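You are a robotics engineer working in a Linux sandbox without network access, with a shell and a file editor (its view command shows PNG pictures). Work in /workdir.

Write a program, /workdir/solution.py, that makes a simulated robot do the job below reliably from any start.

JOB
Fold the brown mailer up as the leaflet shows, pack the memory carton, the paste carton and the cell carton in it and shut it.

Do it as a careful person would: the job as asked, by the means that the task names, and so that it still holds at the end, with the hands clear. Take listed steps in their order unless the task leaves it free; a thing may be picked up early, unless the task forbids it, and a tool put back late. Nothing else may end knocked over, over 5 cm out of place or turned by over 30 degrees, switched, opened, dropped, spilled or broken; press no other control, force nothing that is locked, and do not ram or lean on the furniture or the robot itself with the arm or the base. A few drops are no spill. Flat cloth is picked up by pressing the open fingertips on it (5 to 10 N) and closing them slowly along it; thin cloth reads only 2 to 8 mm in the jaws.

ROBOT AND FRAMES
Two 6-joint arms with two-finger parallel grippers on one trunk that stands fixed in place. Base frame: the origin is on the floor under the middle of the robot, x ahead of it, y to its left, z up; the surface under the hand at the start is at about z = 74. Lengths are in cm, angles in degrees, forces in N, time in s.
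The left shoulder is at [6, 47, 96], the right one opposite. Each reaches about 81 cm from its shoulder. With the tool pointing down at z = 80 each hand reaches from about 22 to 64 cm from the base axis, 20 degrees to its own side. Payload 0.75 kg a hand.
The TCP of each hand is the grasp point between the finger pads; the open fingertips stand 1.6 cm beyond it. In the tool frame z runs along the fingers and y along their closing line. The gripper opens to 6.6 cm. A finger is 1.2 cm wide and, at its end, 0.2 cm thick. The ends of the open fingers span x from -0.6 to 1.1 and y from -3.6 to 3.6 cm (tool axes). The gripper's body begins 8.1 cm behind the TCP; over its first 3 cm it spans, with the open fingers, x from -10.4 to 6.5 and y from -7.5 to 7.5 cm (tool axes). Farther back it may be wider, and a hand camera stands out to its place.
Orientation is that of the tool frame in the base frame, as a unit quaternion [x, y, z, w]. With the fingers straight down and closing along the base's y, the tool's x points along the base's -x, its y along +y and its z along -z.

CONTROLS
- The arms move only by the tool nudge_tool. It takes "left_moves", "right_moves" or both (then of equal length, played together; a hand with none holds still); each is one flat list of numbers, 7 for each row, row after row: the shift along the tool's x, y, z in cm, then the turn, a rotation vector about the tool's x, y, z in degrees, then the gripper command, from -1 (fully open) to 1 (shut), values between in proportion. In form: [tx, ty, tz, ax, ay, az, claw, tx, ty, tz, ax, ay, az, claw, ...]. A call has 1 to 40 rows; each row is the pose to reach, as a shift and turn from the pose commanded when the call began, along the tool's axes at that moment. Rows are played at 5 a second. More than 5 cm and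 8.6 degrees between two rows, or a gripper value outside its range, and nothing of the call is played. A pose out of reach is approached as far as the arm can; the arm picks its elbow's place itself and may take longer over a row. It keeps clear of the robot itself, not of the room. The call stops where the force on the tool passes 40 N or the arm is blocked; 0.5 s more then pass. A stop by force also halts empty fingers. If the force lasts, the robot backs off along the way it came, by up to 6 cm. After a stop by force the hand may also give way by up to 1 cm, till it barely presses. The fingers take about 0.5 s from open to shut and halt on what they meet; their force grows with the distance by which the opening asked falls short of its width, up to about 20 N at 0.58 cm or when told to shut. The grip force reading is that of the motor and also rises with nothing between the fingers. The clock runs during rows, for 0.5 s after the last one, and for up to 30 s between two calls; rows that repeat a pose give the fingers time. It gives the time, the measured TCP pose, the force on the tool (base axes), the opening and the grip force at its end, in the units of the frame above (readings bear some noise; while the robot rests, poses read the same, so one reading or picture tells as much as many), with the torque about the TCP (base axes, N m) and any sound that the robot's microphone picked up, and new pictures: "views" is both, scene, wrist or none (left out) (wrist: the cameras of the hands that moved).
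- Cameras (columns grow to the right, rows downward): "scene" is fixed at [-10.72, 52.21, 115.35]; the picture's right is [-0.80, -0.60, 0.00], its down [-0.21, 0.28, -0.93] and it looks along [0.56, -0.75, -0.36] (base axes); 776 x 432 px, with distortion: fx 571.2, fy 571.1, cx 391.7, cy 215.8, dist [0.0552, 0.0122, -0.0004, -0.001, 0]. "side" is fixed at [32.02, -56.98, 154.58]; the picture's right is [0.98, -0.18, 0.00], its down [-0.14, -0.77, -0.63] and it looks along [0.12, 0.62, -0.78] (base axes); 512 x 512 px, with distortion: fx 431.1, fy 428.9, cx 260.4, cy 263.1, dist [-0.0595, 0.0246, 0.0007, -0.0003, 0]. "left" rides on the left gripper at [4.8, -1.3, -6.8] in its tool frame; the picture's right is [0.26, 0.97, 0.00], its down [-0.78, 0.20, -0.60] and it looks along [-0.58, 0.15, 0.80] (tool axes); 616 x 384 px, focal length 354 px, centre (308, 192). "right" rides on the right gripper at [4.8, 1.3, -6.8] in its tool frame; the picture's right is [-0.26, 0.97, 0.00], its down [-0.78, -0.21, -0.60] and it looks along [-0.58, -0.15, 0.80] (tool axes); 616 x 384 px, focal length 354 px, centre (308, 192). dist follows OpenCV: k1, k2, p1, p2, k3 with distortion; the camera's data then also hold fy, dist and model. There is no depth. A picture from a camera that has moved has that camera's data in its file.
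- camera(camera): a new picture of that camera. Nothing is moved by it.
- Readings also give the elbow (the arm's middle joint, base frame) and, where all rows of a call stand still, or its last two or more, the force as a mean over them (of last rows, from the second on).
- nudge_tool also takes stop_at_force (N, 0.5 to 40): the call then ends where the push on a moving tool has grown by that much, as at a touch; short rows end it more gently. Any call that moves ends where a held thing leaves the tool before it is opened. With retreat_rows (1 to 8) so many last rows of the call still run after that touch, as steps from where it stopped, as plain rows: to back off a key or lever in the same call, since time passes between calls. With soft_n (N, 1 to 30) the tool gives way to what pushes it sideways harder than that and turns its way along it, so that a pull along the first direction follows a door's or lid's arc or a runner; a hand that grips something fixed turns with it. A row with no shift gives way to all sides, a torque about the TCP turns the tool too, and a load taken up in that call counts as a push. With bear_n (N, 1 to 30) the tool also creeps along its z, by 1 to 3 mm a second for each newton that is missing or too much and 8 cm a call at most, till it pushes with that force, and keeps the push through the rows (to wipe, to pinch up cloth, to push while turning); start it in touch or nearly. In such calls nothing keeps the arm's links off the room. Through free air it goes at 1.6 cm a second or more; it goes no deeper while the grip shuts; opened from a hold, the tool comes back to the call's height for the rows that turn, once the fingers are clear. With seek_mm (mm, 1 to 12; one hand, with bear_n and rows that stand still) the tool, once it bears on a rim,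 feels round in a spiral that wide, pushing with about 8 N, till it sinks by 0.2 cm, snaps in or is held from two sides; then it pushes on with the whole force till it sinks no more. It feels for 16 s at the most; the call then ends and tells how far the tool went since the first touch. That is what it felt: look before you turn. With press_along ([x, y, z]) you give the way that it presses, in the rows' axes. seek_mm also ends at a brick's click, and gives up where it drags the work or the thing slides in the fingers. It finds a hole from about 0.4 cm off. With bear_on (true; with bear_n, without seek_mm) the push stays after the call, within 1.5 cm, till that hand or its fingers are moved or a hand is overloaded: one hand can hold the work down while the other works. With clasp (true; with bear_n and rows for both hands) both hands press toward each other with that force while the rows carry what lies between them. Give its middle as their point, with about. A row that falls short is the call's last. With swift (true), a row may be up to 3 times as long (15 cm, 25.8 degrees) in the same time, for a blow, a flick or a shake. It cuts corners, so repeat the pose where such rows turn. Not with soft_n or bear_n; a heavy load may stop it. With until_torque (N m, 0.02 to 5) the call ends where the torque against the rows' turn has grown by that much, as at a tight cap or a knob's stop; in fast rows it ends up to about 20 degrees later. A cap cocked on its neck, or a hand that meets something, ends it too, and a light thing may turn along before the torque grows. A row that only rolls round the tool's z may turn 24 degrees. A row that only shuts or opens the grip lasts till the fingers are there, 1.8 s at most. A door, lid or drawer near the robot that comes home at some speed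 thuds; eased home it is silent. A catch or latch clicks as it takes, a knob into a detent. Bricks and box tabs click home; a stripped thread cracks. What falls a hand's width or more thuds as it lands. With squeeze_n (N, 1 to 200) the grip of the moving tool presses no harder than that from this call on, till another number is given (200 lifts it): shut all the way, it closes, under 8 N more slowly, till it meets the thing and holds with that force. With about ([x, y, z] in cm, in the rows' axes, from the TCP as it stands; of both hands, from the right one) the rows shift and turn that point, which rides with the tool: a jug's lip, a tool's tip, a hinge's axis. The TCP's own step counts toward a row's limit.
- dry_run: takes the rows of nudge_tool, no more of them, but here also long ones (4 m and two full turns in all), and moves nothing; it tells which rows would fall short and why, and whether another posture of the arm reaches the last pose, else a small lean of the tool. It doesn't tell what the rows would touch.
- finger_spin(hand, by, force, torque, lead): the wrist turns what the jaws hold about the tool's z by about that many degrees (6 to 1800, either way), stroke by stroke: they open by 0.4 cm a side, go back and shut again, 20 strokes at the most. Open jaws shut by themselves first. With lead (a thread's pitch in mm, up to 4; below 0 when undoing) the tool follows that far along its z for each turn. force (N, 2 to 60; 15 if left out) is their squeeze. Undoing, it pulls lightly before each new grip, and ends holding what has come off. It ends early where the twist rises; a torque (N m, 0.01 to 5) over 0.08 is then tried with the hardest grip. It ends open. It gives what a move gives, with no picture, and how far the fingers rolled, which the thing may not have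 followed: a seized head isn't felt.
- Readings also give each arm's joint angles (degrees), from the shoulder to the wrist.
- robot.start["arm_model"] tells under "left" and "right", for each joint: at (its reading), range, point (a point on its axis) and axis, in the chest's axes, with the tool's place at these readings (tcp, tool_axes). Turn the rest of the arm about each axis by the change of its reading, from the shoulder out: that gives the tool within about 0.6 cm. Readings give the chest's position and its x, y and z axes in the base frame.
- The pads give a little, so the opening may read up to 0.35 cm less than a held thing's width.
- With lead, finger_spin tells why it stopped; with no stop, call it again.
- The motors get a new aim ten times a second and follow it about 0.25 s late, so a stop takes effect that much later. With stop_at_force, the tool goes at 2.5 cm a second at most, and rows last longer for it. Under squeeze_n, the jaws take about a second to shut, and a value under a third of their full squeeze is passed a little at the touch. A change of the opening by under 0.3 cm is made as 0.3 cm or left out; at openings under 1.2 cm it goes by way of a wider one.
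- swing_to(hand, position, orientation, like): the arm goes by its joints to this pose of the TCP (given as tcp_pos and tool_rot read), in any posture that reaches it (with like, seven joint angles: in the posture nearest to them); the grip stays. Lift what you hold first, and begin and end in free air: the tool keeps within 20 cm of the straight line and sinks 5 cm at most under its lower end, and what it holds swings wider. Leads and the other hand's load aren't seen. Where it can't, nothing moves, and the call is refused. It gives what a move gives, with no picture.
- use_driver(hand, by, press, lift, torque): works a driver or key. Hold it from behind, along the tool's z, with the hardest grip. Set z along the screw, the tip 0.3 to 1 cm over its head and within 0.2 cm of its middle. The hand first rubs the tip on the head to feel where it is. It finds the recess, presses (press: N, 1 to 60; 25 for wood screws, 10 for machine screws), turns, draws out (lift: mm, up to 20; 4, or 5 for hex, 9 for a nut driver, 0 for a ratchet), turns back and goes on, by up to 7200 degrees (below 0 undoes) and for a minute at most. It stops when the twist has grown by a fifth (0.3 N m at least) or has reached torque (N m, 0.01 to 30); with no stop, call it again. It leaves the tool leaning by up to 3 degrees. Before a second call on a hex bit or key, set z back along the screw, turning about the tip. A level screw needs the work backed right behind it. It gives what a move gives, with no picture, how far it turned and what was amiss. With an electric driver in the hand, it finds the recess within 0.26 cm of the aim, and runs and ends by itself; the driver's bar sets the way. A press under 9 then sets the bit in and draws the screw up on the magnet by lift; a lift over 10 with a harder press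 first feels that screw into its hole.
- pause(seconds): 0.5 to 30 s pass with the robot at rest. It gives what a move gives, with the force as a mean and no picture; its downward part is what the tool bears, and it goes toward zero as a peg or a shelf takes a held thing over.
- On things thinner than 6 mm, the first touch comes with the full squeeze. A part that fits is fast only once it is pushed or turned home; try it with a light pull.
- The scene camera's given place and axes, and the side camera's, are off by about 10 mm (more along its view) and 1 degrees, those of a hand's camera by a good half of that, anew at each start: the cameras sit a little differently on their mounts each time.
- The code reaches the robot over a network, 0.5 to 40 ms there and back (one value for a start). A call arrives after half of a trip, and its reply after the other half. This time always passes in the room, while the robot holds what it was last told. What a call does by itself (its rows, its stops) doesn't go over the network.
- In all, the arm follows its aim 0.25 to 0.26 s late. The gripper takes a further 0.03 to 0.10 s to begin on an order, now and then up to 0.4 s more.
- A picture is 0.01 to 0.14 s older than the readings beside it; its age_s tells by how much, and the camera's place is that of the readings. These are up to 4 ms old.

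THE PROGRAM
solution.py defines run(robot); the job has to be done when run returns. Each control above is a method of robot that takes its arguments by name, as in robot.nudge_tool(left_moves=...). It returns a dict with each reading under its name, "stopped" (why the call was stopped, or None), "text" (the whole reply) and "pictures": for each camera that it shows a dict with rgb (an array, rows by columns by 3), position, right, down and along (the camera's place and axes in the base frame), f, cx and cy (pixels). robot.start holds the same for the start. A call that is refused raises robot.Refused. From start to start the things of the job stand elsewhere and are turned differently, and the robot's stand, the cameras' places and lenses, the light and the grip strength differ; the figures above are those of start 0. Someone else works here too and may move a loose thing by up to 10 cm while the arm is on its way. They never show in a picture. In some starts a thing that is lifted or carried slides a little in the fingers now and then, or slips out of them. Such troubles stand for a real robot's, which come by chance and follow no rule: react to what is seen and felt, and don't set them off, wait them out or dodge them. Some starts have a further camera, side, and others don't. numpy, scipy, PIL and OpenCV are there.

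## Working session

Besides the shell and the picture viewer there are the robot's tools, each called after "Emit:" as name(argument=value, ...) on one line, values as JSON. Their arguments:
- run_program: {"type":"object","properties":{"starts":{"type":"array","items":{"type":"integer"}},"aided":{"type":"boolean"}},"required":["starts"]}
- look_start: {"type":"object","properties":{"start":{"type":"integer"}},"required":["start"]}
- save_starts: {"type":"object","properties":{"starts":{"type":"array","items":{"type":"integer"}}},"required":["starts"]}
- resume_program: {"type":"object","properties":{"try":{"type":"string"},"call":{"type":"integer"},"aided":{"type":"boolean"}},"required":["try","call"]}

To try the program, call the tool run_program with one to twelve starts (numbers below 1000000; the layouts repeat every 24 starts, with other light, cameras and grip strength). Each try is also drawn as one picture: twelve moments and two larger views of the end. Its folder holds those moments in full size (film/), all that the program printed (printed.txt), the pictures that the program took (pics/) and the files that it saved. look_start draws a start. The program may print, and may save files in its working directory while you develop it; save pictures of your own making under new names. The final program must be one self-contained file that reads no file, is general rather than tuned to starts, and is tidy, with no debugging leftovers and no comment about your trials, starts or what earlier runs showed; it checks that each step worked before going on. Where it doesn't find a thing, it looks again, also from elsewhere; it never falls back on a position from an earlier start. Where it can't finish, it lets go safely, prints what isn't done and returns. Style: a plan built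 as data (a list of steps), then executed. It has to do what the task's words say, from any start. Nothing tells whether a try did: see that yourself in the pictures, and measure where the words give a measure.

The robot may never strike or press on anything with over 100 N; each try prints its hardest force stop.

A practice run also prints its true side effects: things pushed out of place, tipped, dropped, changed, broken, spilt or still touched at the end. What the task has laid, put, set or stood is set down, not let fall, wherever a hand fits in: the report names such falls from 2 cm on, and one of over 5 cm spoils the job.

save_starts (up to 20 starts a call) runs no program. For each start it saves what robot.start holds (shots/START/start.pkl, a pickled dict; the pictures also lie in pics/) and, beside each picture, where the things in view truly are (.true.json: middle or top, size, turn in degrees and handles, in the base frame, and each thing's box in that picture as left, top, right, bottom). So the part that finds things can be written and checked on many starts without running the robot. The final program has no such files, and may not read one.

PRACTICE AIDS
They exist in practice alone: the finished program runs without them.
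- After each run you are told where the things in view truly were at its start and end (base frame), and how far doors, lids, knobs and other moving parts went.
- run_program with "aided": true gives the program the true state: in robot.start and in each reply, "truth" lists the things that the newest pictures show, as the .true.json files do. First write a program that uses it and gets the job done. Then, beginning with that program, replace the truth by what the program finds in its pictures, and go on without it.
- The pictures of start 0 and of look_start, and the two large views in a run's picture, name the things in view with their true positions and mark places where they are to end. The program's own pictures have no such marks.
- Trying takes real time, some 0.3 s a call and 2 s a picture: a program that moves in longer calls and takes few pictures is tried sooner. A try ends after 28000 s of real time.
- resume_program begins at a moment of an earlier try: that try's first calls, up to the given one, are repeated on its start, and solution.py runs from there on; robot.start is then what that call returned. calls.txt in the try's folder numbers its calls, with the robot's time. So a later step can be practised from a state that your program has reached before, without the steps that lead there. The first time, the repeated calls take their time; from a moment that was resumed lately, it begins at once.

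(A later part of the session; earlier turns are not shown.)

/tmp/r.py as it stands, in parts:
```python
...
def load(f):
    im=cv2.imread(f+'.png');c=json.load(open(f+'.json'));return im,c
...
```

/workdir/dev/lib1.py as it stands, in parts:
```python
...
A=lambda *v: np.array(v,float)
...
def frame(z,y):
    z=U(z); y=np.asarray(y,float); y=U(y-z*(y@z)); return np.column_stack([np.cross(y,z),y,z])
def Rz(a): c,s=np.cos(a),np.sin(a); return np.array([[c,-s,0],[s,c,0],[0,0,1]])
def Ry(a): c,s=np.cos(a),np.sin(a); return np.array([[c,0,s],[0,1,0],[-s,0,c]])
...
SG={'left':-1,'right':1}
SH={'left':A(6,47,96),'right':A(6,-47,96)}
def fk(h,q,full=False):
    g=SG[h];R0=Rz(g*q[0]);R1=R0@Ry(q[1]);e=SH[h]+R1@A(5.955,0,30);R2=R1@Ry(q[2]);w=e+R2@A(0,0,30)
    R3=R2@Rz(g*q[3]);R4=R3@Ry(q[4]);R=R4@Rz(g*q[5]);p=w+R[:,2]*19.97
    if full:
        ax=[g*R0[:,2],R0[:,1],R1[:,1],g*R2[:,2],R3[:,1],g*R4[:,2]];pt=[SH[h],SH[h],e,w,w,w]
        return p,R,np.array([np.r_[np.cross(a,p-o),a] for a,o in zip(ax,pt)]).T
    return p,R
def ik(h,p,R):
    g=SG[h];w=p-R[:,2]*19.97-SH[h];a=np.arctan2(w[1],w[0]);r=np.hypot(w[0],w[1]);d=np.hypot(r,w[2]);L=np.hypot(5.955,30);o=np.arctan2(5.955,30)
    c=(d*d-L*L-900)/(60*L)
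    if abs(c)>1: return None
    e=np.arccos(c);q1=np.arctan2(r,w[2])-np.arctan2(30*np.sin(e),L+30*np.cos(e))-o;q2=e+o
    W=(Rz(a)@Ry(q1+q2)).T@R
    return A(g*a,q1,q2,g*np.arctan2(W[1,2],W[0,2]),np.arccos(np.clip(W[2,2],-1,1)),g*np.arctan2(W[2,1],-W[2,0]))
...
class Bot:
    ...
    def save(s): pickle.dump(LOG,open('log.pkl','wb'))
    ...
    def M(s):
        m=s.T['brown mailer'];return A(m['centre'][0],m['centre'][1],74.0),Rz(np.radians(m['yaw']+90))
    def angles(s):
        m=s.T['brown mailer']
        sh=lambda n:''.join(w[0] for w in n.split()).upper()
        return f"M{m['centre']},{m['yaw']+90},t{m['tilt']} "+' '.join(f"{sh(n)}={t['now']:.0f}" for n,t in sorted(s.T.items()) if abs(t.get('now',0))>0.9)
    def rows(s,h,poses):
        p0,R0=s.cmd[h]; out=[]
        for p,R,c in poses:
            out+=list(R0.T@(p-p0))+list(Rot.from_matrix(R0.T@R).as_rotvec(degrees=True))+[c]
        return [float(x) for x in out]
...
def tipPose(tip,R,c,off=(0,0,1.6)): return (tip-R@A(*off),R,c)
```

Emit:
run_program(starts=[20], aided=true)

```text
start 20: the program ran to its end; ended at 217 s after 145 calls; force stops 0; side effects: none; picture: runs/007_start20/film.png
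truly, at the start (base frame, cm): brown mailer middle [34.5, -7.5, 74.1], turned -103.0 degrees; memory carton middle [42.7, 19.2, 74.8], turned -171.0 degrees; brown mailer inside top [34.9, -7.6, 74.3], turned -103.0 degrees; paste carton middle [67.5, 13.2, 74.9], turned 131.0 degrees; cell carton middle [48.7, 9.3, 74.8], turned 88.0 degrees; brown mailer back wall middle [42.6, -9.3, 74.1], turned to -0.0 degrees (shut 90.0, open 0.0); brown mailer front wall middle [26.5, -5.7, 74.1], turned to 0.0 degrees (shut 90.0, open 0.0); brown mailer right outer wall middle [31.9, -19.3, 74.1], turned to -0.0 degrees (shut 90.0, open 0.0); brown mailer right back ear middle [40.1, -19.8, 74.1], turned to 0.0 degrees (shut 90.0, open 0.0); brown mailer right front ear middle [24.2, -16.3, 74.1], turned to -0.0 degrees (shut 90.0, open 0.0); brown mailer right wall top middle [31.2, -22.7, 74.1], turned to -0.0 degrees (shut 90.0, open 0.0); brown mailer left outer wall middle [37.1, 4.2, 74.1], turned to -0.0 degrees (shut 90.0, open 0.0); brown mailer left back ear middle [44.8, 1.2, 74.1], turned to 0.0 degrees (shut 90.0, open 0.0); brown mailer left front ear middle [28.9, 4.7, 74.1], turned to -0.0 degrees (shut 90.0, open 0.0); brown mailer lid middle [50.6, -11.1, 74.1], turned to -0.0 degrees (shut 90.0, open 0.0); brown mailer right inner wall middle [30.4, -26.0, 74.1], turned to -0.0 degrees (shut 90.0, open 0.0)
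truly, at the end (base frame, cm): brown mailer middle [34.5, -7.5, 74.1], turned -103.0 degrees; memory carton middle [42.7, 19.2, 74.8], turned -171.0 degrees; brown mailer inside top [34.9, -7.6, 74.3], turned -103.0 degrees; paste carton middle [67.5, 13.2, 74.9], turned 131.0 degrees; cell carton middle [48.7, 9.3, 74.8], turned 88.0 degrees; brown mailer right inner wall middle [30.4, -26.0, 74.1], turned to -0.0 degrees (shut 90.0, open 0.0); brown mailer right wall top middle [31.2, -22.7, 74.1], turned to -0.0 degrees (shut 90.0, open 0.0); brown mailer right outer wall middle [31.9, -19.3, 74.1], turned to -0.0 degrees (shut 90.0, open 0.0); brown mailer right back ear middle [40.1, -19.8, 74.1], turned to 0.0 degrees (shut 90.0, open 0.0); brown mailer right lid wing middle [48.4, -20.9, 74.1], turned to 0.0 degrees (shut 90.0, open 0.0); brown mailer right front ear middle [24.2, -16.3, 74.1], turned to -0.0 degrees (shut 90.0, open 0.0); brown mailer left inner wall middle [38.6, 10.9, 74.1], turned to -0.0 degrees (shut 90.0, open 0.0); brown mailer back wall middle [42.6, -9.3, 74.1], turned to -0.0 degrees (shut 90.0, open 0.0); brown mailer left wall top middle [37.9, 7.6, 74.1], turned to -0.0 degrees (shut 90.0, open 0.0); washing basket middle [40.0, -54.0, 75.7], turned -90.0 degrees; brown mailer lid middle [50.6, -11.1, 74.1], turned to -0.0 degrees (shut 90.0, open 0.0)
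truly, parts that move: brown mailer back wall turns from 90 (shut) to 0 (open) degrees: -0 at the start, -0 to -0 on the way, -0 at the end; brown mailer front wall turns from 90 (shut) to 0 (open) degrees: 0 at the start, 0 to 0 on the way, 0 at the end; brown mailer right outer wall turns from 90 (shut) to 0 (open) degrees: -0 at the start, -0 to -0 on the way, -0 at the end; brown mailer right back ear turns from 90 (shut) to 0 (open) degrees: 0 at the start, 0 to 0 on the way, 0 at the end; brown mailer right front ear turns from 90 (shut) to 0 (open) degrees: -0 at the start, -0 to -0 on the way, -0 at the end; brown mailer right wall top turns from 90 (shut) to 0 (open) degrees: -0 at the start, -0 to -0 on the way, -0 at the end; brown mailer left outer wall turns from 90 (shut) to 0 (open) degrees: -0 at the start, -0 to -0 on the way, -0 at the end; brown mailer left back ear turns from 90 (shut) to 0 (open) degrees: 0 at the start, 0 to 0 on the way, 0 at the end
```

```bash
cd /workdir; cat > /tmp/id.py <<'E'
import sys;sys.path.insert(0,'/workdir/dev')
from lib1 import *
L=pickle.load(open('/workdir/runs/007_start20/log.pkl','rb'))
def Q(r,h): return ik(h,A(*r[h+'_tcp_pos']),Rot.from_quat(r[h+'_tool_rot']).as_matrix())
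h='right'
for i in range(1,24):
    cmd,r,_=L[i];print(i,np.degrees(ik(h,*cmd[h])-ik(h,*L[i-1][0][h])).round(0),np.degrees(ik(h,*cmd[h])-Q(r,h)))
n=len(L)-54
for j in range(6):
    print(j,np.array([np.degrees(ik(h,*L[i][0][h])-Q(L[i][1],h))[j] for i in range(n+9*j,n+9*j+9)]))
E
python3 /tmp/id.py
```

```text
1 [-23. -27.  40.   0. -14. -10.] [ 0.06 -0.39  0.29 -0.3  -0.11  0.15]
2 [ -4.  16.  17.  39. -20. -78.] [-0.19  0.85  0.22 -0.22 -0.09  0.1 ]
3 [ 0.  0.  0. -0.  0.  0.] [-0.16  0.75  0.23 -0.46 -0.21  0.29]
4 [ 20.  27. -69.  -5.  48.  83.] [ 0.11  0.57 -0.62  0.25  0.41  0.28]
5 [ 0.  0.  0.  0.  0. -0.] [ 0.13  0.33 -0.09  0.21  0.15  0.12]
6 [-18.  -4.  10.   4. -11.  16.] [ 0.16 -1.1   0.18  0.14 -0.14  0.33]
7 [-0.  0.  0.  0.  0. -0.] [ 0.13 -1.09  0.22  0.13 -0.16  0.28]
8 [  4.  19. -25.  -8.   5.  24.] [ 0.07  0.12  0.09 -0.49 -0.29 -0.28]
9 [0. 0. 0. 0. 0. 0.] [ 0.01 -0.11  0.6  -0.3  -0.41 -0.36]
10 [ -25.  -38.   69.   -1.  -20. -146.] [ 0.07 -1.03  0.32 -0.81  0.03  0.46]
11 [-0.  0.  0. -0.  0.  0.] [ 0.11 -1.08  0.29 -0.85 -0.1   0.57]
12 [ 29.  21. -37. -10.  17.  63.] [-0.06  0.66 -0.83 -0.38  0.21  0.32]
13 [ 0. -0.  0. -0. -0.  0.] [-0.04  0.57 -0.57 -0.35  0.03  0.4 ]
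14 [ -9.  -6.  18.   2. -24. -41.] [ 0.06 -1.4   0.76 -0.21 -0.58 -0.48]
15 [0. 0. 0. 0. 0. 0.] [ 0.04 -1.24  0.62 -0.22 -0.38 -0.37]
16 [ 20. -12.   2.   6.  -6.  68.] [ 0.09 -1.05 -0.42 -0.23 -0.27  0.55]
17 [0. 0. 0. 0. 0. 0.] [ 0.09 -0.87 -0.53 -0.27 -0.02  0.61]
18 [  3.   0.  13.  -7.  -1. -13.] [ 0.19 -0.47  0.45 -0.31 -0.15 -0.24]
19 [0. 0. 0. 0. 0. 0.] [ 0.19 -0.38  0.24 -0.26  0.06 -0.21]
20 [  1.  13. -14. -16. -26. 109.] [ 0.2   0.43 -0.34 -0.61 -0.16  0.37]
21 [-0.  0.  0.  0. -0. -0.] [ 0.17  0.33 -0.16 -0.22 -0.14 -0.  ]
22 [   2.   10.  -28.   -2.   52. -142.] [ 0.16  0.17  0.23 -0.42 -0.39 -0.21]
23 [0. 0. 0. 0. 0. 0.] [ 0.12  0.21  0.16 -0.27 -0.3  -0.1 ]
0 [0.21 0.52 0.58 0.28 0.17 0.28 0.15 0.08 0.11]
1 [ 0.71  0.42  0.71  0.35  0.08 -0.23 -0.46 -0.66 -0.48]
2 [ 0.1  -0.03  0.22 -0.11 -0.41 -0.7  -0.75 -0.68 -0.67]
3 [-0.25 -0.12 -0.08 -0.4  -0.44 -0.74 -0.78 -0.85 -0.7 ]
4 [ 0.45  0.63  0.26  0.02  0.32  0.   -0.32  0.09  0.4 ]
5 [ 0.32  0.64  0.65  0.34  0.69  0.39  0.2  -0.1   0.46]
```

```bash
cd /workdir; cat > dev/flat.py <<'E'
import sys;sys.path.insert(0,'/workdir/dev')
from lib1 import *
from scipy.optimize import least_squares
from scipy.ndimage import map_coordinates as mc
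HALF=[(-11.37,1.0),(-11.37,8.5),(-11.2,10.7),(-9.65,13.0),(-5.75,13.0),(-5.5,12.6),(-5.3,12.6),(-5.3,15.13),(-4.95,15.13),(-4.6,21.8),(4.6,21.8),(4.95,15.13),(5.3,15.13),(5.3,12.6),(5.5,12.6),(5.75,13.0),(9.65,13.0),(11.2,10.7),(11.3,8.5),(11.8,8.5),(12.3,9.7),(13.7,11.4),(16.0,13.0),(19.0,13.0),(20.8,7.71),(21.39,7.71),(21.39,7.25),(25.0,7.2),(26.3,6.5),(27.0,5.0),(27.0,0)]
def samples(H,ds=0.5):
    P=[];N=[];I=[]
    for s in(1,-1):
        for i in range(len(H)-1):
            a=A(H[i][0],s*H[i][1]);b=A(H[i+1][0],s*H[i+1][1]);L=np.linalg.norm(b-a)
            if L<0.9: continue
            t=(b-a)/L;n=s*A(-t[1],t[0])
            for u in np.linspace(0.3,L-0.3,max(2,int(L/ds))): P.append(a+t*u);N.append(n);I.append(i+u/L)
    return np.c_[P,np.zeros(len(P))],np.c_[N,np.zeros(len(P))],np.array(I)
def chroma(rgb):
    f=cv2.GaussianBlur(rgb.astype(np.float32),(0,0),0.7)
    return (f[...,0]-f[...,2])/(f.sum(2)/3+25),f.sum(2)/3
def fit(pic,o,M,H=HALF):
    c,l=chroma(pic['rgb']);Rc=np.array([pic['right'],pic['down'],pic['along']]).T;pc=A(*pic['position'])
    u,_,v=np.linalg.svd(Rc);Rc=u@v
    P,N,I=samples(H);P=P@M.T+o;N=N@M.T
    P=P.copy();P[:,2]+=np.where(((pc-P)*N).sum(1)>0,0.15,0.3)
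    def proj(x,P):
        q=(P-pc-x[3:])@(Rot.from_rotvec(x[:3]).as_matrix()@Rc);return q[:,:2]/np.maximum(q[:,2:],1)*pic['f']+[pic['cx'],pic['cy']]
    x=np.zeros(6);dark=cv2.dilate((l<60).astype(np.uint8),np.ones((3,3)));dark=cv2.dilate(cv2.morphologyEx(dark,cv2.MORPH_OPEN,np.ones((9,9))),np.ones((5,5))).astype(float)
    for rad in(45,30,20,12,8,5,4,4):
        uv=proj(x,P);T=np.cross(N,[0,0,1]);t=proj(x,P+T*.05)-uv;n=np.c_[t[:,1],-t[:,0]];n/=np.linalg.norm(n,axis=1)[:,None]+1e-9
        n*=np.sign(((proj(x,P+N*.05)-uv)*n).sum(1))[:,None]
        s=np.arange(-rad-3,rad+3.01,0.5);G=uv[:,None]+n[:,None]*s[None,:,None]
        v=mc(c,[G[...,1],G[...,0]],order=1,cval=np.nan);dk=mc(dark,[G[...,1],G[...,0]],order=0,cval=1)
        g=np.nan_to_num(v[:,:-6]-v[:,6:])*(dk[:,:-6]+dk[:,6:]==0);ss=s[3:-3]
        k=np.argmax(g*np.exp(-(ss/rad)**2/2),1);gm=g[np.arange(len(k)),k]
        w=np.clip(g-0.6*gm[:,None],0,None)*(abs(ss[None]-ss[k][:,None])<3);d=(w*ss).sum(1)/(w.sum(1)+1e-9)
        ok=gm>0.12;tg=uv+n*d[:,None]
        f=lambda x:np.r_[((proj(x,P[ok])-tg[ok])*n[ok]).sum(1),x[:3]*10*(rad/10),x[3:]*(rad/10)**2*3]
        x=least_squares(f,x,loss='cauchy',f_scale=max(0.7,rad/5)).x
    res=((proj(x,P)-tg)*n).sum(1);sc=((proj(x,P+N*.05)-proj(x,P))*n).sum(1)/.05
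    return dict(x=x,p=pc+x[3:],R=Rot.from_rotvec(x[:3]).as_matrix()@Rc,ok=ok,res=res,cm=-res/sc,I=I,uv=proj(x,P))
if __name__=='__main__':
    L=pickle.load(open('/workdir/runs/007_start20/log.pkl','rb'))
    o=A(34.55,-7.5,74);M=Rz(np.radians(-13))
    out=[];ims=[]
    for cmd,r,pics in L[1:]:
        for h,p in pics.items():
            f=fit(p,o,M);f.update(h=h,r=r,pic={k:v for k,v in p.items() if k!='rgb'});out.append(f)
            print(h,np.degrees(f['x'][:3]),f['x'][3:],f['ok'].sum(),(abs(f['res'][f['ok']])<1.5).mean().round(2))
            im=p['rgb'][:,:,::-1].copy()
            for u,k in zip(f['uv'],f['ok']): cv2.circle(im,tuple(np.clip(u,-9999,9999).astype(int)),2,(0,255,0) if k else (0,0,255),-1)
            ims.append(cv2.resize(im,None,fx=.5,fy=.5,interpolation=cv2.INTER_AREA))
    pickle.dump(out,open('/tmp/fits.pkl','wb'))
    cv2.imwrite('/tmp/m.png',np.vstack([np.hstack(ims[i:i+4]) for i in (0,4,22,26)]))
    I=np.concatenate([f['I'][f['ok']] for f in out]);c=np.concatenate([f['cm'][f['ok']] for f in out])
    for i in range(len(HALF)-1):
        m=(I>=i)&(I<i+1)
        if m.sum()>10:
            fr=I[m]-i;print(HALF[i],HALF[i+1],m.sum(),np.array([np.median(c[m][(fr>=a)&(fr<a+.34)]) if ((fr>=a)&(fr<a+.34)).any() else np.nan for a in(0,.33,.66)]))
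E
python3 dev/flat.py
```

```text
right [-0.66  3.61  1.15] [-0.18  0.66  0.27] 126 0.94
right [-3.02  1.53  0.67] [-0.06  0.4  -0.33] 93 0.8
right [-2.86  2.85  1.27] [ 0.33  1.14 -0.5 ] 129 0.82
right [-1.94  2.41  0.17] [ 0.45  0.13 -0.64] 126 0.89
right [-0.92  3.82  1.07] [-0.21  0.44  0.46] 224 0.99
right [-2.75  3.9  -0.14] [0.52 0.37 0.13] 104 0.86
right [-2.2   3.81  0.48] [-0.06  0.41  0.03] 88 0.83
right [-1.9   2.37  0.63] [-0.07  0.15 -0.34] 127 0.84
right [-2.66  2.98 -0.17] [0.25 0.56 0.03] 60 0.9
right [-0.7   1.26 -0.  ] [ 0.74 -0.26 -0.5 ] 42 1.0
right [-2.72  2.21 -0.62] [ 0.24 -0.68 -0.05] 86 0.93
right [-2.74  3.06 -0.93] [-0.03  0.24 -0.35] 130 0.92
right [-2.99  3.27 -0.07] [0.13 0.27 0.19] 182 0.93
right [-0.19  2.05  1.15] [-0.12  0.08 -0.34] 55 0.87
right [-2.42  2.7   0.59] [-0.18 -0.76 -0.04] 86 0.97
right [-2.7   2.6  -1.16] [ 0.2   0.31 -0.5 ] 141 0.99
right [-1.17  3.27  1.05] [ 0.45  0.72 -0.26] 29 0.86
right [-2.82  2.04 -0.68] [ 0.58  0.43 -0.32] 132 0.89
right [-1.8   2.8   0.93] [ 0.3   0.55 -0.31] 109 0.84
right [-0.78  3.48  1.69] [-0.12 -0.19  0.07] 106 0.93
right [-2.07  3.66  0.7 ] [-0.08  0.17  0.06] 59 0.9
right [-2.89  3.74  0.73] [0.12 0.14 0.08] 55 0.89
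left [-0.97  5.03  2.14] [ 1.81  1.42 -0.07] 38 1.0
left [1.65 3.44 3.99] [ 0.69 -0.33  0.76] 165 0.85
left [0.67 4.3  4.74] [ 1.29 -0.03  0.07] 134 0.9
left [0.52 3.38 4.22] [0.8  0.55 0.16] 40 1.0
left [-0.1   4.47  4.89] [ 1.04 -0.24  0.59] 86 0.95
left [0.58 2.86 5.6 ] [ 1.22 -0.02 -0.04] 70 0.97
left [1.17 4.83 3.17] [ 0.87  0.21 -0.24] 66 0.92
left [0.55 4.84 2.5 ] [1.33 0.58 0.29] 143 0.93
left [0.5  3.89 3.66] [ 0.89 -0.2   0.75] 213 0.95
left [0.38 2.25 4.64] [ 0.51  0.25 -0.04] 178 0.9
left [1.58 3.42 3.43] [ 0.98 -0.08  0.41] 107 0.96
left [0.44 2.9  4.67] [0.64 0.29 0.14] 155 0.92
left [1.04 3.78 4.3 ] [1.16 0.07 0.51] 72 0.86
left [0.89 4.55 3.66] [ 1.36  0.44 -0.06] 113 0.91
left [-0.32  3.98  4.51] [1.39 0.46 0.17] 105 0.99
left [0.52 4.46 4.  ] [ 0.99 -0.3   0.81] 151 0.9
left [0.71 4.77 2.71] [1.2  0.65 0.08] 146 0.77
left [0.94 3.85 4.39] [ 0.72 -0.26  0.62] 139 0.92
left [0.41 3.76 4.59] [0.86 0.3  0.4 ] 77 0.95
left [0.81 4.28 3.85] [ 0.82 -0.27  0.81] 187 0.93
left [0.65 3.27 4.9 ] [ 0.86 -0.08  0.16] 219 0.93
left [0.52 4.23 2.92] [1.1  0.43 0.52] 135 0.97
(-11.37, 1.0) (-11.37, 8.5) 541 [0.01 0.01 0.  ]
(-11.37, 8.5) (-11.2, 10.7) 134 [-0.17 -0.17 -0.16]
(-11.2, 10.7) (-9.65, 13.0) 149 [-0.12 -0.06 -0.02]
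(-9.65, 13.0) (-5.75, 13.0) 239 [0.03 0.03 0.06]
(-5.3, 12.6) (-5.3, 15.13) 191 [0.02 0.02 0.01]
(-4.95, 15.13) (-4.6, 21.8) 381 [-0.03 -0.01 -0.  ]
(-4.6, 21.8) (4.6, 21.8) 389 [-0.02  0.17 -0.01]
(4.6, 21.8) (4.95, 15.13) 494 [-0.    0.   -0.02]
(5.3, 15.13) (5.3, 12.6) 235 [0.02 0.04 0.03]
(5.75, 13.0) (9.65, 13.0) 336 [0.1  0.11 0.11]
(9.65, 13.0) (11.2, 10.7) 268 [ 0.05 -0.   -0.05]
(11.2, 10.7) (11.3, 8.5) 228 [-0.07 -0.05 -0.02]
(11.8, 8.5) (12.3, 9.7) 115 [-0.02   nan -0.01]
(12.3, 9.7) (13.7, 11.4) 206 [-0.02  0.01 -0.03]
(13.7, 11.4) (16.0, 13.0) 202 [-0.01  0.04  0.04]
(16.0, 13.0) (19.0, 13.0) 171 [0.01 0.02 0.01]
(19.0, 13.0) (20.8, 7.71) 334 [-0.08 -0.06 -0.06]
(21.39, 7.25) (25.0, 7.2) 158 [-0.04 -0.02 -0.  ]
(25.0, 7.2) (26.3, 6.5) 37 [0.07  nan 0.11]
(26.3, 6.5) (27.0, 5.0) 54 [0.17 0.22 0.1 ]
(27.0, 5.0) (27.0, 0) 166 [0.03 0.04 0.01]
```

View /tmp/m.png

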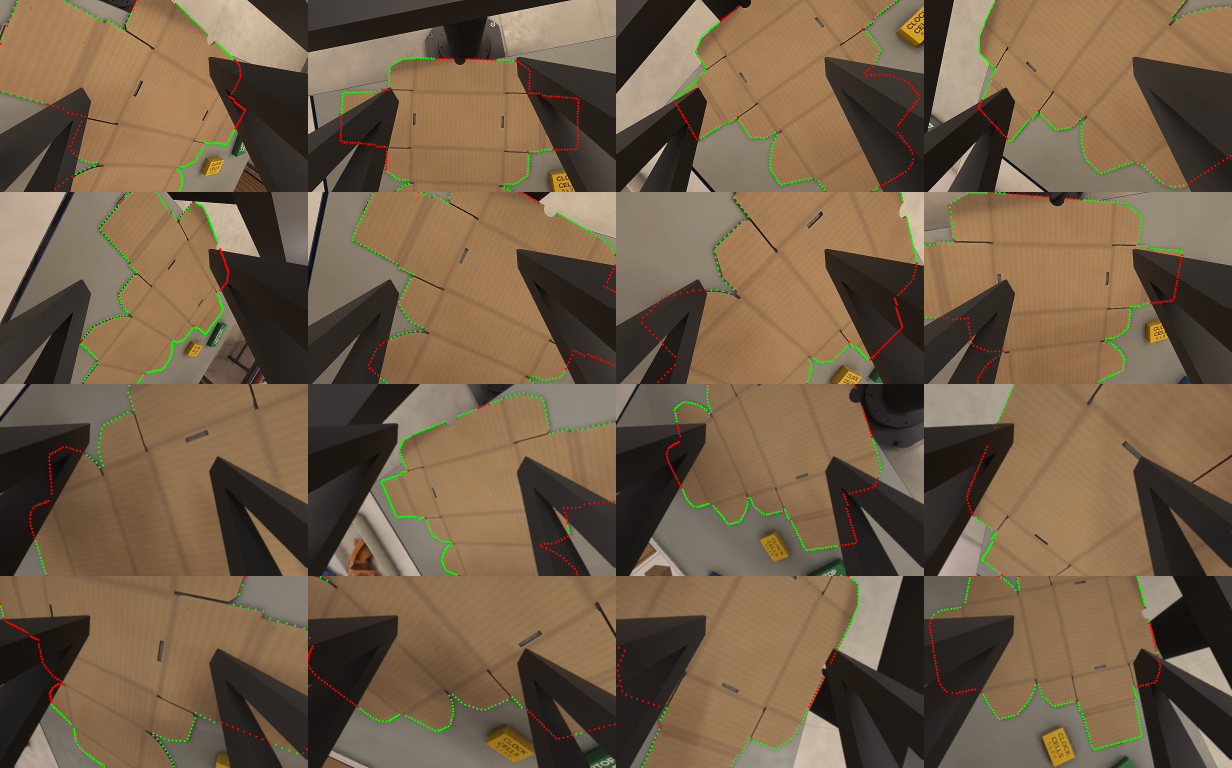

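```bash
cd /workdir; python3 - <<'E'
s=open('dev/flat.py').read()
s=s.replace("HALF=[(-11.37,1.0),(-11.37,8.5),(-11.2,10.7),(-9.65,13.0),(-5.75,13.0),(-5.5,12.6),(-5.3,12.6),(-5.3,15.13),(-4.95,15.13),(-4.6,21.8),(4.6,21.8),(4.95,15.13),(5.3,15.13),(5.3,12.6),(5.5,12.6),(5.75,13.0),(9.65,13.0),(11.2,10.7),(11.3,8.5),(11.8,8.5),(12.3,9.7),(13.7,11.4),(16.0,13.0),(19.0,13.0),(20.8,7.71),(21.39,7.71),(21.39,7.25),(25.0,7.2),(26.3,6.5),(27.0,5.0),(27.0,0)]",
"HALF=[(-11.37,1.0),(-11.37,8.5),(-11.2,8.5),(-11.1,10.7),(-9.6,13.05),(-5.75,13.05),(-5.5,12.6),(-5.3,12.6),(-5.3,15.13),(-4.95,15.13),(-4.6,21.8),(-1.1,21.8),(-.8,21.97),(.8,21.97),(1.1,21.8),(4.6,21.8),(4.95,15.13),(5.3,15.13),(5.3,12.6),(5.5,12.6),(5.75,13.05),(9.6,13.05),(11.1,10.7),(11.2,8.5),(11.8,8.5),(12.3,9.7),(13.7,11.4),(16.0,13.0),(19.0,13.0),(20.72,7.71),(21.39,7.71),(21.39,7.22),(25.0,7.2),(26.42,6.62),(27.02,5.2),(27.02,0)]")
s=s.replace("I=I,uv=proj(x,P))","I=I,uv=proj(x,P),P=P,tg=tg,n=n)")
open('dev/flat.py','w').write(s)
E
python3 dev/flat.py | tail -22
cat > dev/cal.py <<'E'
import sys;sys.path.insert(0,'/workdir/dev')
from lib1 import *
from scipy.optimize import least_squares
F=pickle.load(open('/tmp/fits.pkl','rb'))
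def grav(h,q):
    g=SG[h];R1=Rz(g*q[0])@Ry(q[1]);R2=R1@Ry(q[2]);p,R,J=fk(h,q,True);e=SH[h]+R1@A(5.955,0,30);w=e+R2@A(0,0,30)
    ms=[(0.8,SH[h]+R1@A(1,0,20),2),(0.32,e+R2@A(0,0,10),3),(0.41,e+R2@A(0,0,25),4),(0.12,w+R[:,2]*4,5),(0.6,w+R@A(-1,0,9),6)]
    pt=[SH[h],SH[h],e,w,w,w];t=np.zeros(6)
    for m,c,n in ms:
        for j in range(n): t[j]+=np.cross(c-pt[j],A(0,0,-9.81*m))@J[3:,j]/100
    return t
for h in('right','left'):
    G=[f for f in F if f['h']==h]
    for f in G:
        r=f['r'];f['tp']=A(*r[h+'_tcp_pos']);f['tR']=Rot.from_quat(r[h+'_tool_rot']).as_matrix();f['q']=ik(h,f['tp'],f['tR']);f['g']=grav(h,f['q'])
        f['m']=f['ok']&(abs(f['res'])<1.5)
        pc=f['pic'];f['cR']=f['tR'].T@np.array([pc['right'],pc['down'],pc['along']]).T;f['cp']=f['tR'].T@(A(*pc['position'])-f['tp'])
    cp=np.mean([f['cp'] for f in G],0);cR=Rot.from_matrix([f['cR'] for f in G]).mean().as_matrix();print(h,cp,np.std([f['cp'] for f in G],0),np.round(cR,4).tolist())
    def campose(x,f):
        q=f['q']+np.radians(x[12:18]+x[18:24]*f['g']+x[24:30]*np.tanh(f['g']*20));p,R=fk(h,q)
        p=p+R@(cp+x[3:6]);R=R@Rot.from_rotvec(x[:3],degrees=True).as_matrix()@cR
        B=Rot.from_rotvec(x[6:9],degrees=True).as_matrix()
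        return B@(p-SH[h])+SH[h]+x[9:12],B@R
    def res(x):
        o=[]
        for f in G:
            p,R=campose(x,f);q=(f['P'][f['m']]-p)@R;pc=f['pic']
            o.append(((q[:,:2]/q[:,2:]*pc['f']*(1+x[30]/100)+[pc['cx'],pc['cy']]-f['tg'][f['m']])*f['n'][f['m']]).sum(1))
        return np.concatenate(o)
    for name,idx in[('mount',range(6)),('mount+base',range(12)),('mount+off',[*range(6),*range(12,18)]),('mount+off+sag',[*range(6),*range(12,24)]),('mount+off+bl',[*range(6),*range(12,18),*range(24,30)]),('mount+off+sag+bl',[*range(6),*range(12,30)]),('all',range(31))]:
        idx=list(idx)
        def full(y): x=np.zeros(31);x[idx]=y;return x
        y=least_squares(lambda y:np.r_[res(full(y)),y*1.0],np.zeros(len(idx))).x;x=full(y)
        print(name,'rms',res(x).std().round(2),'\n   mount',x[:6],'base',x[6:12],'\n   off',x[12:18],'sag',x[18:24],'bl',x[24:30],x[30].round(2))
E
python3 dev/cal.py
```

```text
(-11.2, 8.5) (-11.1, 10.7) 135 [-0.02 -0.04 -0.05]
(-11.1, 10.7) (-9.6, 13.05) 148 [-0.06 -0.02  0.01]
(-9.6, 13.05) (-5.75, 13.05) 240 [0.01 0.03 0.04]
(-5.3, 12.6) (-5.3, 15.13) 195 [0.01 0.01 0.01]
(-4.95, 15.13) (-4.6, 21.8) 381 [-0.03 -0.01 -0.  ]
(-4.6, 21.8) (-1.1, 21.8) 115 [-0.01 -0.02 -0.02]
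(-0.8, 21.97) (0.8, 21.97) 61 [0.07 0.07 0.08]
(1.1, 21.8) (4.6, 21.8) 153 [-0.02 -0.02 -0.02]
(4.6, 21.8) (4.95, 15.13) 497 [-0.01 -0.01 -0.03]
(5.3, 15.13) (5.3, 12.6) 236 [0.01 0.02 0.01]
(5.75, 13.05) (9.6, 13.05) 336 [0.06 0.06 0.06]
(9.6, 13.05) (11.1, 10.7) 268 [ 0.05  0.02 -0.02]
(11.1, 10.7) (11.2, 8.5) 228 [-0.    0.01  0.03]
(11.8, 8.5) (12.3, 9.7) 113 [0.    nan 0.01]
(12.3, 9.7) (13.7, 11.4) 207 [-0.01  0.03 -0.02]
(13.7, 11.4) (16.0, 13.0) 203 [0.01 0.06 0.06]
(16.0, 13.0) (19.0, 13.0) 171 [ 0.01  0.01 -0.  ]
(19.0, 13.0) (20.72, 7.71) 334 [-0.1  -0.06 -0.04]
(21.39, 7.22) (25.0, 7.2) 158 [-0.02 -0.   -0.  ]
(25.0, 7.2) (26.42, 6.62) 53 [ 0.03  0.07 -0.01]
(26.42, 6.62) (27.02, 5.2) 54 [0.01 0.08 0.05]
(27.02, 5.2) (27.02, 0) 168 [0.02 0.02 0.01]
right [ 4.77  1.31 -6.8 ] [0.04 0.03 0.02] [[-0.2562, -0.7755, -0.577], [0.9666, -0.2052, -0.1534], [0.0006, -0.597, 0.8022]]
mount rms 10.1 
   mount [ 0.2   2.87  1.11 -0.09  0.62  0.  ] base [0. 0. 0. 0. 0. 0.] 
   off [0. 0. 0. 0. 0. 0.] sag [0. 0. 0. 0. 0. 0.] bl [0. 0. 0. 0. 0. 0.] 0.0
mount+base rms 5.71 
   mount [ 0.3   1.14 -0.34 -0.42  0.46  1.42] base [-1.75  3.35 -0.44  0.69 -0.24  3.91] 
   off [0. 0. 0. 0. 0. 0.] sag [0. 0. 0. 0. 0. 0.] bl [0. 0. 0. 0. 0. 0.] 0.0
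mount+off rms 1.44 
   mount [-0.22  1.06  0.49 -0.32  0.5   0.43] base [0. 0. 0. 0. 0. 0.] 
   off [-0.32  0.89 -1.5  -0.61  3.43  0.54] sag [0. 0. 0. 0. 0. 0.] bl [0. 0. 0. 0. 0. 0.] 0.0
mount+off+sag rms 1.11 
   mount [-0.26  0.79  0.57 -0.2   0.5   0.3 ] base [0. 0. 0. 0. 0. 0.] 
   off [-0.22  2.16 -1.99 -0.88  3.48  0.61] sag [-0.   -0.12  0.04 -1.58 -0.58 -3.16] bl [0. 0. 0. 0. 0. 0.] 0.0
mount+off+bl rms 1.36 
   mount [-0.28  1.07  0.5  -0.34  0.48  0.51] base [0. 0. 0. 0. 0. 0.] 
   off [-0.3   0.36 -0.71 -0.74  3.46  0.55] sag [0. 0. 0. 0. 0. 0.] bl [ 0.    0.36 -0.71 -0.08  0.1   0.05] 0.0
mount+off+sag+bl rms 1.11 
   mount [-0.26  0.79  0.58 -0.19  0.5   0.29] base [0. 0. 0. 0. 0. 0.] 
   off [-0.22  1.09 -1.   -0.86  3.47  0.62] sag [ 0.   -0.12  0.05 -1.81 -0.85 -0.71] bl [-0.    1.09 -1.    0.08  0.05 -0.21] 0.0
all rms 0.74 
   mount [-0.27  0.57  0.54  0.    0.48  0.46] base [ 0.02  0.22 -0.09  0.57  0.38  0.02] 
   off [-0.09  0.33 -0.73 -0.69  3.35  0.58] sag [-0.   -0.04  0.27  0.15  0.17  0.11] bl [ 0.    0.33 -0.73 -0.   -0.05 -0.14] 0.16
left [ 4.76 -1.27 -6.75] [0.02 0.02 0.02] [[0.2556, -0.7756, -0.5771], [0.9668, 0.2054, 0.1522], [0.0004, -0.5969, 0.8023]]
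mount rms 7.1 
   mount [ 0.79  1.05 -4.97 -0.59 -0.04 -0.59] base [0. 0. 0. 0. 0. 0.] 
   off [0. 0. 0. 0. 0. 0.] sag [0. 0. 0. 0. 0. 0.] bl [0. 0. 0. 0. 0. 0.] 0.0
mount+base rms 5.78 
   mount [-0.32  1.18 -3.61 -1.19 -0.08  0.02] base [-1.18  1.9   1.02 -0.56  0.32  0.47] 
   off [0. 0. 0. 0. 0. 0.] sag [0. 0. 0. 0. 0. 0.] bl [0. 0. 0. 0. 0. 0.] 0.0
mount+off rms 1.11 
   mount [-0.17  0.17 -1.66 -0.53  0.02  0.08] base [0. 0. 0. 0. 0. 0.] 
   off [-1.3   0.08 -0.39  2.22  1.76  1.67] sag [0. 0. 0. 0. 0. 0.] bl [0. 0. 0. 0. 0. 0.] 0.0
mount+off+sag rms 1.02 
   mount [-0.19  0.08 -1.69 -0.46 -0.02 -0.18] base [0. 0. 0. 0. 0. 0.] 
   off [-1.23  0.92 -0.97  2.03  1.77  1.7 ] sag [-0.   -0.05  0.08 -1.27 -0.54 -0.03] bl [0. 0. 0. 0. 0. 0.] 0.0
mount+off+bl rms 1.1 
   mount [-0.19  0.15 -1.63 -0.52  0.02  0.06] base [0. 0. 0. 0. 0. 0.] 
   off [-1.3   0.07 -0.22  2.18  1.78  1.64] sag [0. 0. 0. 0. 0. 0.] bl [-0.    0.07 -0.22 -0.08 -0.02  0.14] 0.0
mount+off+sag+bl rms 1.0 
   mount [-0.22  0.06 -1.71 -0.45 -0.03 -0.22] base [0. 0. 0. 0. 0. 0.] 
   off [-1.21  0.52 -0.49  2.07  1.77  1.73] sag [-0.   -0.06  0.07 -1.54 -0.13 -0.12] bl [-0.    0.52 -0.49  0.09 -0.08 -0.07] 0.0
all rms 0.7 
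   mount [ 0.03 -0.23 -1.99 -0.4  -0.03  0.07] base [-0.81 -0.73  0.21  0.87  0.36  0.06] 
   off [-0.21  0.71 -0.2   2.35  1.63  2.  ] sag [-0.   -0.02  0.07  0.34 -0.08  0.  ] bl [-0.    0.71 -0.2  -0.05 -0.02  0.02] -0.11
```

```bash
cd /workdir
cat > dev/lib2.py <<'E'
LAGP=np.radians([0.12,0.45,0.35,0.0,0.25,0.3]);LAGN=np.radians([0.05,-0.8,-0.5,-0.4,-0.25,-0.2])
class Bot2:
    def __init__(s,robot,off):
        s.r=robot;s.last=robot.start;s.off={h:np.radians(v) for h,v in off.items()};s.n=0;s.T={}
        s.cmd={h:s.read(h) for h in SG};s.claw={h:1-2*s.last[h+'_grip_width']/6.6 for h in SG}
        s.des={h:s.true(h) for h in SG};s.dir={h:np.zeros(6) for h in SG};s.note()
    note=Bot.note;save=Bot.save;M=Bot.M;angles=Bot.angles;rows=Bot.rows
    def read(s,h): return np.array(s.last[h+'_tcp_pos'],float),Rot.from_quat(s.last[h+'_tool_rot']).as_matrix()
    def q(s,h): return np.radians(np.delete(s.last[h+'_joint angles'],2))
    def true(s,h):
        q=s.q(h);p,R,J=fk(h,q,True);pr,Rr=s.read(h);p2,R2=fk(h,q+s.off[h]);return p2+pr-p,R2
    def tip(s,h):
        p,R=s.true(h);return p+R[:,2]*1.6
    def go(s,views=None,step=3.0,hold=0,opt={},quiet=False,ang=7,**t):
        t={h:(v if isinstance(v,list) else [v]) for h,v in t.items()}
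        P={h:[] for h in t};cur={h:s.des[h] for h in t}
        for k in range(max(len(v) for v in t.values())):
            n=1;tg={h:v[min(k,len(v)-1)] for h,v in t.items()}
            for h,(p,R,c) in tg.items():
                p0,R0=cur[h]
                n=max(n,int(np.ceil(np.linalg.norm(p-p0)/step)),int(np.ceil(np.degrees(Rot.from_matrix(R0.T@R).magnitude())/ang)))
            for h,(p,R,c) in tg.items():
                p0,R0=cur[h]; w=Rot.from_matrix(R0.T@R).as_rotvec()
                P[h]+=[(p0+(p-p0)*i/n,R0@Rot.from_rotvec(w*i/n).as_matrix(),c) for i in range(1,n+1)]
                cur[h]=(p,R)
        C={}
        for h in P:
            P[h]+=[P[h][-1]]*hold;qp=ik(h,*s.des[h]);C[h]=[]
            for p,R,c in P[h]:
                q=ik(h,p,R)
                if q is None or q[2]<np.radians(16) or q[4]>np.radians(124): raise Exception(f'REACH {h} {p} {q}')
                dq=(q-qp+np.pi)%(2*np.pi)-np.pi;qp=q
                s.dir[h]=np.clip(s.dir[h]+dq/np.radians(0.1),-1,1)
                C[h].append((*fk(h,q-s.off[h]+(LAGP+LAGN)/2+s.dir[h]*(LAGP-LAGN)/2),c))
        N=len(next(iter(P.values())))
        for i in range(0,N,40):
            kw={h+'_moves':s.rows(h,C[h][i:i+40]) for h in P}
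            if views and i+40>=N: kw['views']=views
            s.last=s.r.nudge_tool(**kw,**opt);s.n+=1
            for h in P:
                p,R,c=C[h][i:i+40][-1];s.cmd[h]=(p,R);s.claw[h]=c;s.des[h]=P[h][i:i+40][-1][:2]
            s.note()
            if s.last['stopped'] or 'out of reach' in s.last['text']:
                print('STOPPED',s.last['stopped'],[l for l in s.last['text'].split('\n') if 'reach' in l])
                for h in P: s.cmd[h]=s.read(h);s.des[h]=s.true(h)
                break
        if not quiet:
            o,M=s.M()
            for h in P:
                p,R=s.des[h]
                print(s.n,h[0],M.T@(p+R[:,2]*1.6-o),'at',M.T@(s.tip(h)-o),'F',(M.T@s.last[h+'_wrist_force']).round(0),s.last[h+'_grip_width'],s.angles() if h==list(P)[-1] else '',*[l for l in s.last['text'].split('\n') if 'sound' in l or 'hear' in l or 'click' in l])
        return s.last
    def cam(s,c):
        r=s.r.camera(camera=c);s.n+=1
        for t in r.get('truth',[]): s.T[t['name'].replace('brown mailer ','')]=t
        return r
    def wait(s,t):
        s.last=s.r.pause(seconds=t);s.n+=1;s.note();print('wait',t,s.angles())
OFF20=dict(right=[-0.32,0.89,-1.5,-0.61,3.43,0.54],left=[-1.3,0.08,-0.39,2.22,1.76,1.67])
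E
cat dev/lib1.py dev/lib2.py > solution.py; cat >> solution.py <<'E'
def run(robot):
    b=Bot2(robot,OFF20)
    o,M=b.M()
    W=lambda *p:o+M@A(*p)
    RL=frame(A(0.25,-0.4,-1),A(1,0.5,0))
    RR=frame(M@A(0,0.7,-1),M@A(-1,0,0))
    b.go(right=tipPose(W(-2,-23.5,15),RR,1))
    b.go(left=tipPose(W(0,3,15),RL,1))
    b.go(left=tipPose(W(0,3,2),RL,1),right=tipPose(W(-2,-23.5,2),RR,1),views='both')
    for z in (1,0.6,0.3,0,-0.3):
        b.go(left=tipPose(W(0,3,z-.3),RL,1),right=tipPose(W(-2,-23.5,z),RR,1))
    for y in (-22.5,-22,-21.5,-21,-20.5):
        b.go(right=tipPose(W(-2,y,-0.1),RR,1))
    b.cam('scene');b.cam('right')
    for z in (0.3,0.6,1,1.5,2,2.5):
        b.go(right=tipPose(W(-2,-20.5,z),RR,1))
    b.cam('scene');b.cam('right')
    for y in (-19,-17,-15,-13):
        b.go(right=tipPose(W(-2,y,2.5),RR,1))
    b.cam('scene')
    b.go(right=tipPose(W(-2,-23,2.5),RR,1),views='both')
    b.wait(5);b.wait(20)
    b.save()
E
```

```text
(no output)
```

Emit:
run_program(starts=[20], aided=true)

```text
start 20: the program ran to its end; ended at 52 s after 31 calls; force stops 7, the hardest at 58 N; side effects: none; picture: runs/008_start20/film.png
truly, at the start (base frame, cm): brown mailer middle [34.5, -7.5, 74.1], turned -103.0 degrees; memory carton middle [42.7, 19.2, 74.8], turned -171.0 degrees; brown mailer inside top [34.9, -7.6, 74.3], turned -103.0 degrees; paste carton middle [67.5, 13.2, 74.9], turned 131.0 degrees; cell carton middle [48.7, 9.3, 74.8], turned 88.0 degrees; brown mailer back wall middle [42.6, -9.3, 74.1], turned to -0.0 degrees (shut 90.0, open 0.0); brown mailer front wall middle [26.5, -5.7, 74.1], turned to 0.0 degrees (shut 90.0, open 0.0); brown mailer right outer wall middle [31.9, -19.3, 74.1], turned to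 -0.0 degrees (shut 90.0, open 0.0); brown mailer right back ear middle [40.1, -19.8, 74.1], turned to 0.0 degrees (shut 90.0, open 0.0); brown mailer right front ear middle [24.2, -16.3, 74.1], turned to -0.0 degrees (shut 90.0, open 0.0); brown mailer right wall top middle [31.2, -22.7, 74.1], turned to -0.0 degrees (shut 90.0, open 0.0); brown mailer left outer wall middle [37.1, 4.2, 74.1], turned to -0.0 degrees (shut 90.0, open 0.0); brown mailer left back ear middle [44.8, 1.2, 74.1], turned to 0.0 degrees (shut 90.0, open 0.0); brown mailer left front ear middle [28.9, 4.7, 74.1], turned to -0.0 degrees (shut 90.0, open 0.0); brown mailer lid middle [50.6, -11.1, 74.1], turned to -0.0 degrees (shut 90.0, open 0.0); brown mailer right inner wall middle [30.4, -26.0, 74.1], turned to -0.0 degrees (shut 90.0, open 0.0)
truly, at the end (base frame, cm): brown mailer middle [35.3, -7.3, 74.2], turned -103.0 degrees; memory carton middle [42.7, 19.2, 74.8], turned -171.0 degrees; brown mailer inside top [35.7, -7.4, 74.3], turned -103.0 degrees; paste carton middle [67.5, 13.2, 74.9], turned 131.0 degrees; cell carton middle [48.7, 9.3, 74.8], turned 88.0 degrees; brown mailer right inner wall middle [31.0, -25.7, 74.2], turned to -0.0 degrees (shut 90.0, open 0.0); brown mailer front wall middle [27.3, -5.4, 74.2], turned to 0.1 degrees (shut 90.0, open 0.0); brown mailer left outer wall middle [38.1, 4.3, 74.2], turned to 0.0 degrees (shut 90.0, open 0.0); brown mailer back wall middle [43.4, -9.2, 74.2], turned to -0.0 degrees (shut 90.0, open 0.0); brown mailer right wall top middle [31.7, -22.4, 74.2], turned to -0.0 degrees (shut 90.0, open 0.0); brown mailer left front ear middle [29.8, 5.0, 74.2], turned to 0.0 degrees (shut 90.0, open 0.0); brown mailer left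 back ear middle [45.7, 1.3, 74.2], turned to 0.0 degrees (shut 90.0, open 0.0); brown mailer left wall top middle [38.9, 7.7, 74.2], turned to 0.0 degrees (shut 90.0, open 0.0); brown mailer right outer wall middle [32.5, -19.0, 74.2], turned to 0.0 degrees (shut 90.0, open 0.0); brown mailer right front ear middle [24.9, -15.9, 74.2], turned to 0.0 degrees (shut 90.0, open 0.0); brown mailer left inner wall middle [39.6, 11.0, 74.2], turned to 0.0 degrees (shut 90.0, open 0.0)
truly, parts that move: brown mailer back wall turns from 90 (shut) to 0 (open) degrees: -0 at the start, -0 to -0 on the way, -0 at the end; brown mailer front wall turns from 90 (shut) to 0 (open) degrees: 0 at the start, 0 to 0.1 on the way, 0.1 at the end; brown mailer right outer wall turns from 90 (shut) to 0 (open) degrees: -0 at the start, -0 to -0 on the way, 0 at the end; brown mailer right back ear turns from 90 (shut) to 0 (open) degrees: 0 at the start, 0 to 0 on the way, 0 at the end; brown mailer right front ear turns from 90 (shut) to 0 (open) degrees: -0 at the start, -0 to -0 on the way, 0 at the end; brown mailer right wall top turns from 90 (shut) to 0 (open) degrees: -0 at the start, -0 to -0 on the way, -0 at the end; brown mailer left outer wall turns from 90 (shut) to 0 (open) degrees: -0 at the start, -0 to -0 on the way, 0 at the end; brown mailer left back ear turns from 90 (shut) to 0 (open) degrees: 0 at the start, 0 to 0 on the way, 0 at the end
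,t0 
STOPPED stopped in row 1 (right hand): the force on the tool passed its limit at 48 N (the readings are from after the stop); the commanded pose is now the measured one []
10 r [ -2.93 -22.38   0.53] at [ -2.93 -22.38   0.53] F [ 0. -3.  7.] 0.0 M[35.0, -8.2, 74.1],-12.0,t0 
STOPPED stopped in row 1 (right hand): the force on the tool passed its limit at 47 N (the readings are from after the stop); the commanded pose is now the measured one []
11 r [ -2.58 -21.95   0.53] at [ -2.58 -21.95   0.53] F [ 5.  4. -4.] 0.0 M[35.0, -8.2, 74.1],-12.0,t0 
STOPPED stopped in row 1 (right hand): the force on the tool passed its limit at 47 N (the readings are from after the stop); the commanded pose is now the measured one []
12 r [ -2.5  -21.94   0.52] at [ -2.5  -21.94   0.52] F [-1. -4.  8.] 0.0 M[35.0, -8.2, 74.1],-12.0,t0 
STOPPED stopped in row 1 (right hand): the force on the tool passed its limit at 58 N (the readings are from after the stop); the commanded pose is now the measured one []
13 r [ -2.32 -21.8    0.53] at [ -2.32 -21.8    0.53] F [ 4.  5. -4.] 0.0 M[35.2, -7.8, 74.1],-12.0,t0 
16 r [ -3.1  -20.31   0.3 ] at [ -2.32 -21.92   0.5 ] F [ -8. -25.  27.] 0.0 M[35.2, -7.8, 74.2],-12.0,t0 
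STOPPED stopped in row 1 (right hand): the force on the tool passed its limit at 40 N (the readings are from after the stop); the commanded pose is now the measured one []
17 r [ -2.13 -21.92   0.61] at [ -2.13 -21.92   0.61] F [0. 0. 1.] 0.0 M[35.3, -7.4, 74.2],-13.0,t0 
18 r [ -2.73 -20.87   1.  ] at [ -2.84 -21.04   0.93] F [-2. -1. -7.] 0.0 M[35.3, -7.3, 74.2],-13.0,t0 
19 r [ -2.73 -20.87   1.5 ] at [ -2.71 -20.98   1.44] F [ 4.  4. -9.] 0.0 M[35.3, -7.3, 74.2],-13.0,t0 
20 r [ -2.73 -20.87   2.  ] at [ -2.88 -21.06   1.95] F [ 6.  4. -8.] 0.0 M[35.3, -7.3, 74.2],-13.0,t0 
21 r [ -2.73 -20.87   2.5 ] at [ -2.92 -21.1    2.43] F [ 5.  4. -8.] 0.0 M[35.3, -7.3, 74.2],-13.0,t0 
24 r [ -2.73 -19.37   2.5 ] at [ -2.82 -19.67   2.29] F [-4. -4.  4.] 0.0 M[35.3, -7.3, 74.2],-13.0,t0 
25 r [ -2.73 -17.37   2.5 ] at [ -2.77 -17.7    2.35] F [-5. -4.  4.] 0.0 M[35.3, -7.3, 74.2],-13.0,t0 
26 r [ -2.73 -15.37   2.5 ] at [ -2.81 -15.75   2.24] F [-4. -5.  3.] 0.0 M[35.3, -7.3, 74.2],-13.0,t0 
27 r [ -2.73 -13.37   2.5 ] at [ -2.81 -13.7    2.23] F [-4. -4.  4.] 0.0 M[35.3, -7.3, 74.2],-13.0,t0 
29 r [ -2.73 -23.37   2.5 ] at [ -2.83 -23.45   2.49] F [ 5.  4. -8.] 0.0 M[35.3, -7.3, 74.2],-13.0,t0 
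wait 5 M[35.3, -7.3, 74.2],-13.0,t0 
wait 20 M[35.3, -7.3, 74.2],-13.0,t0
```

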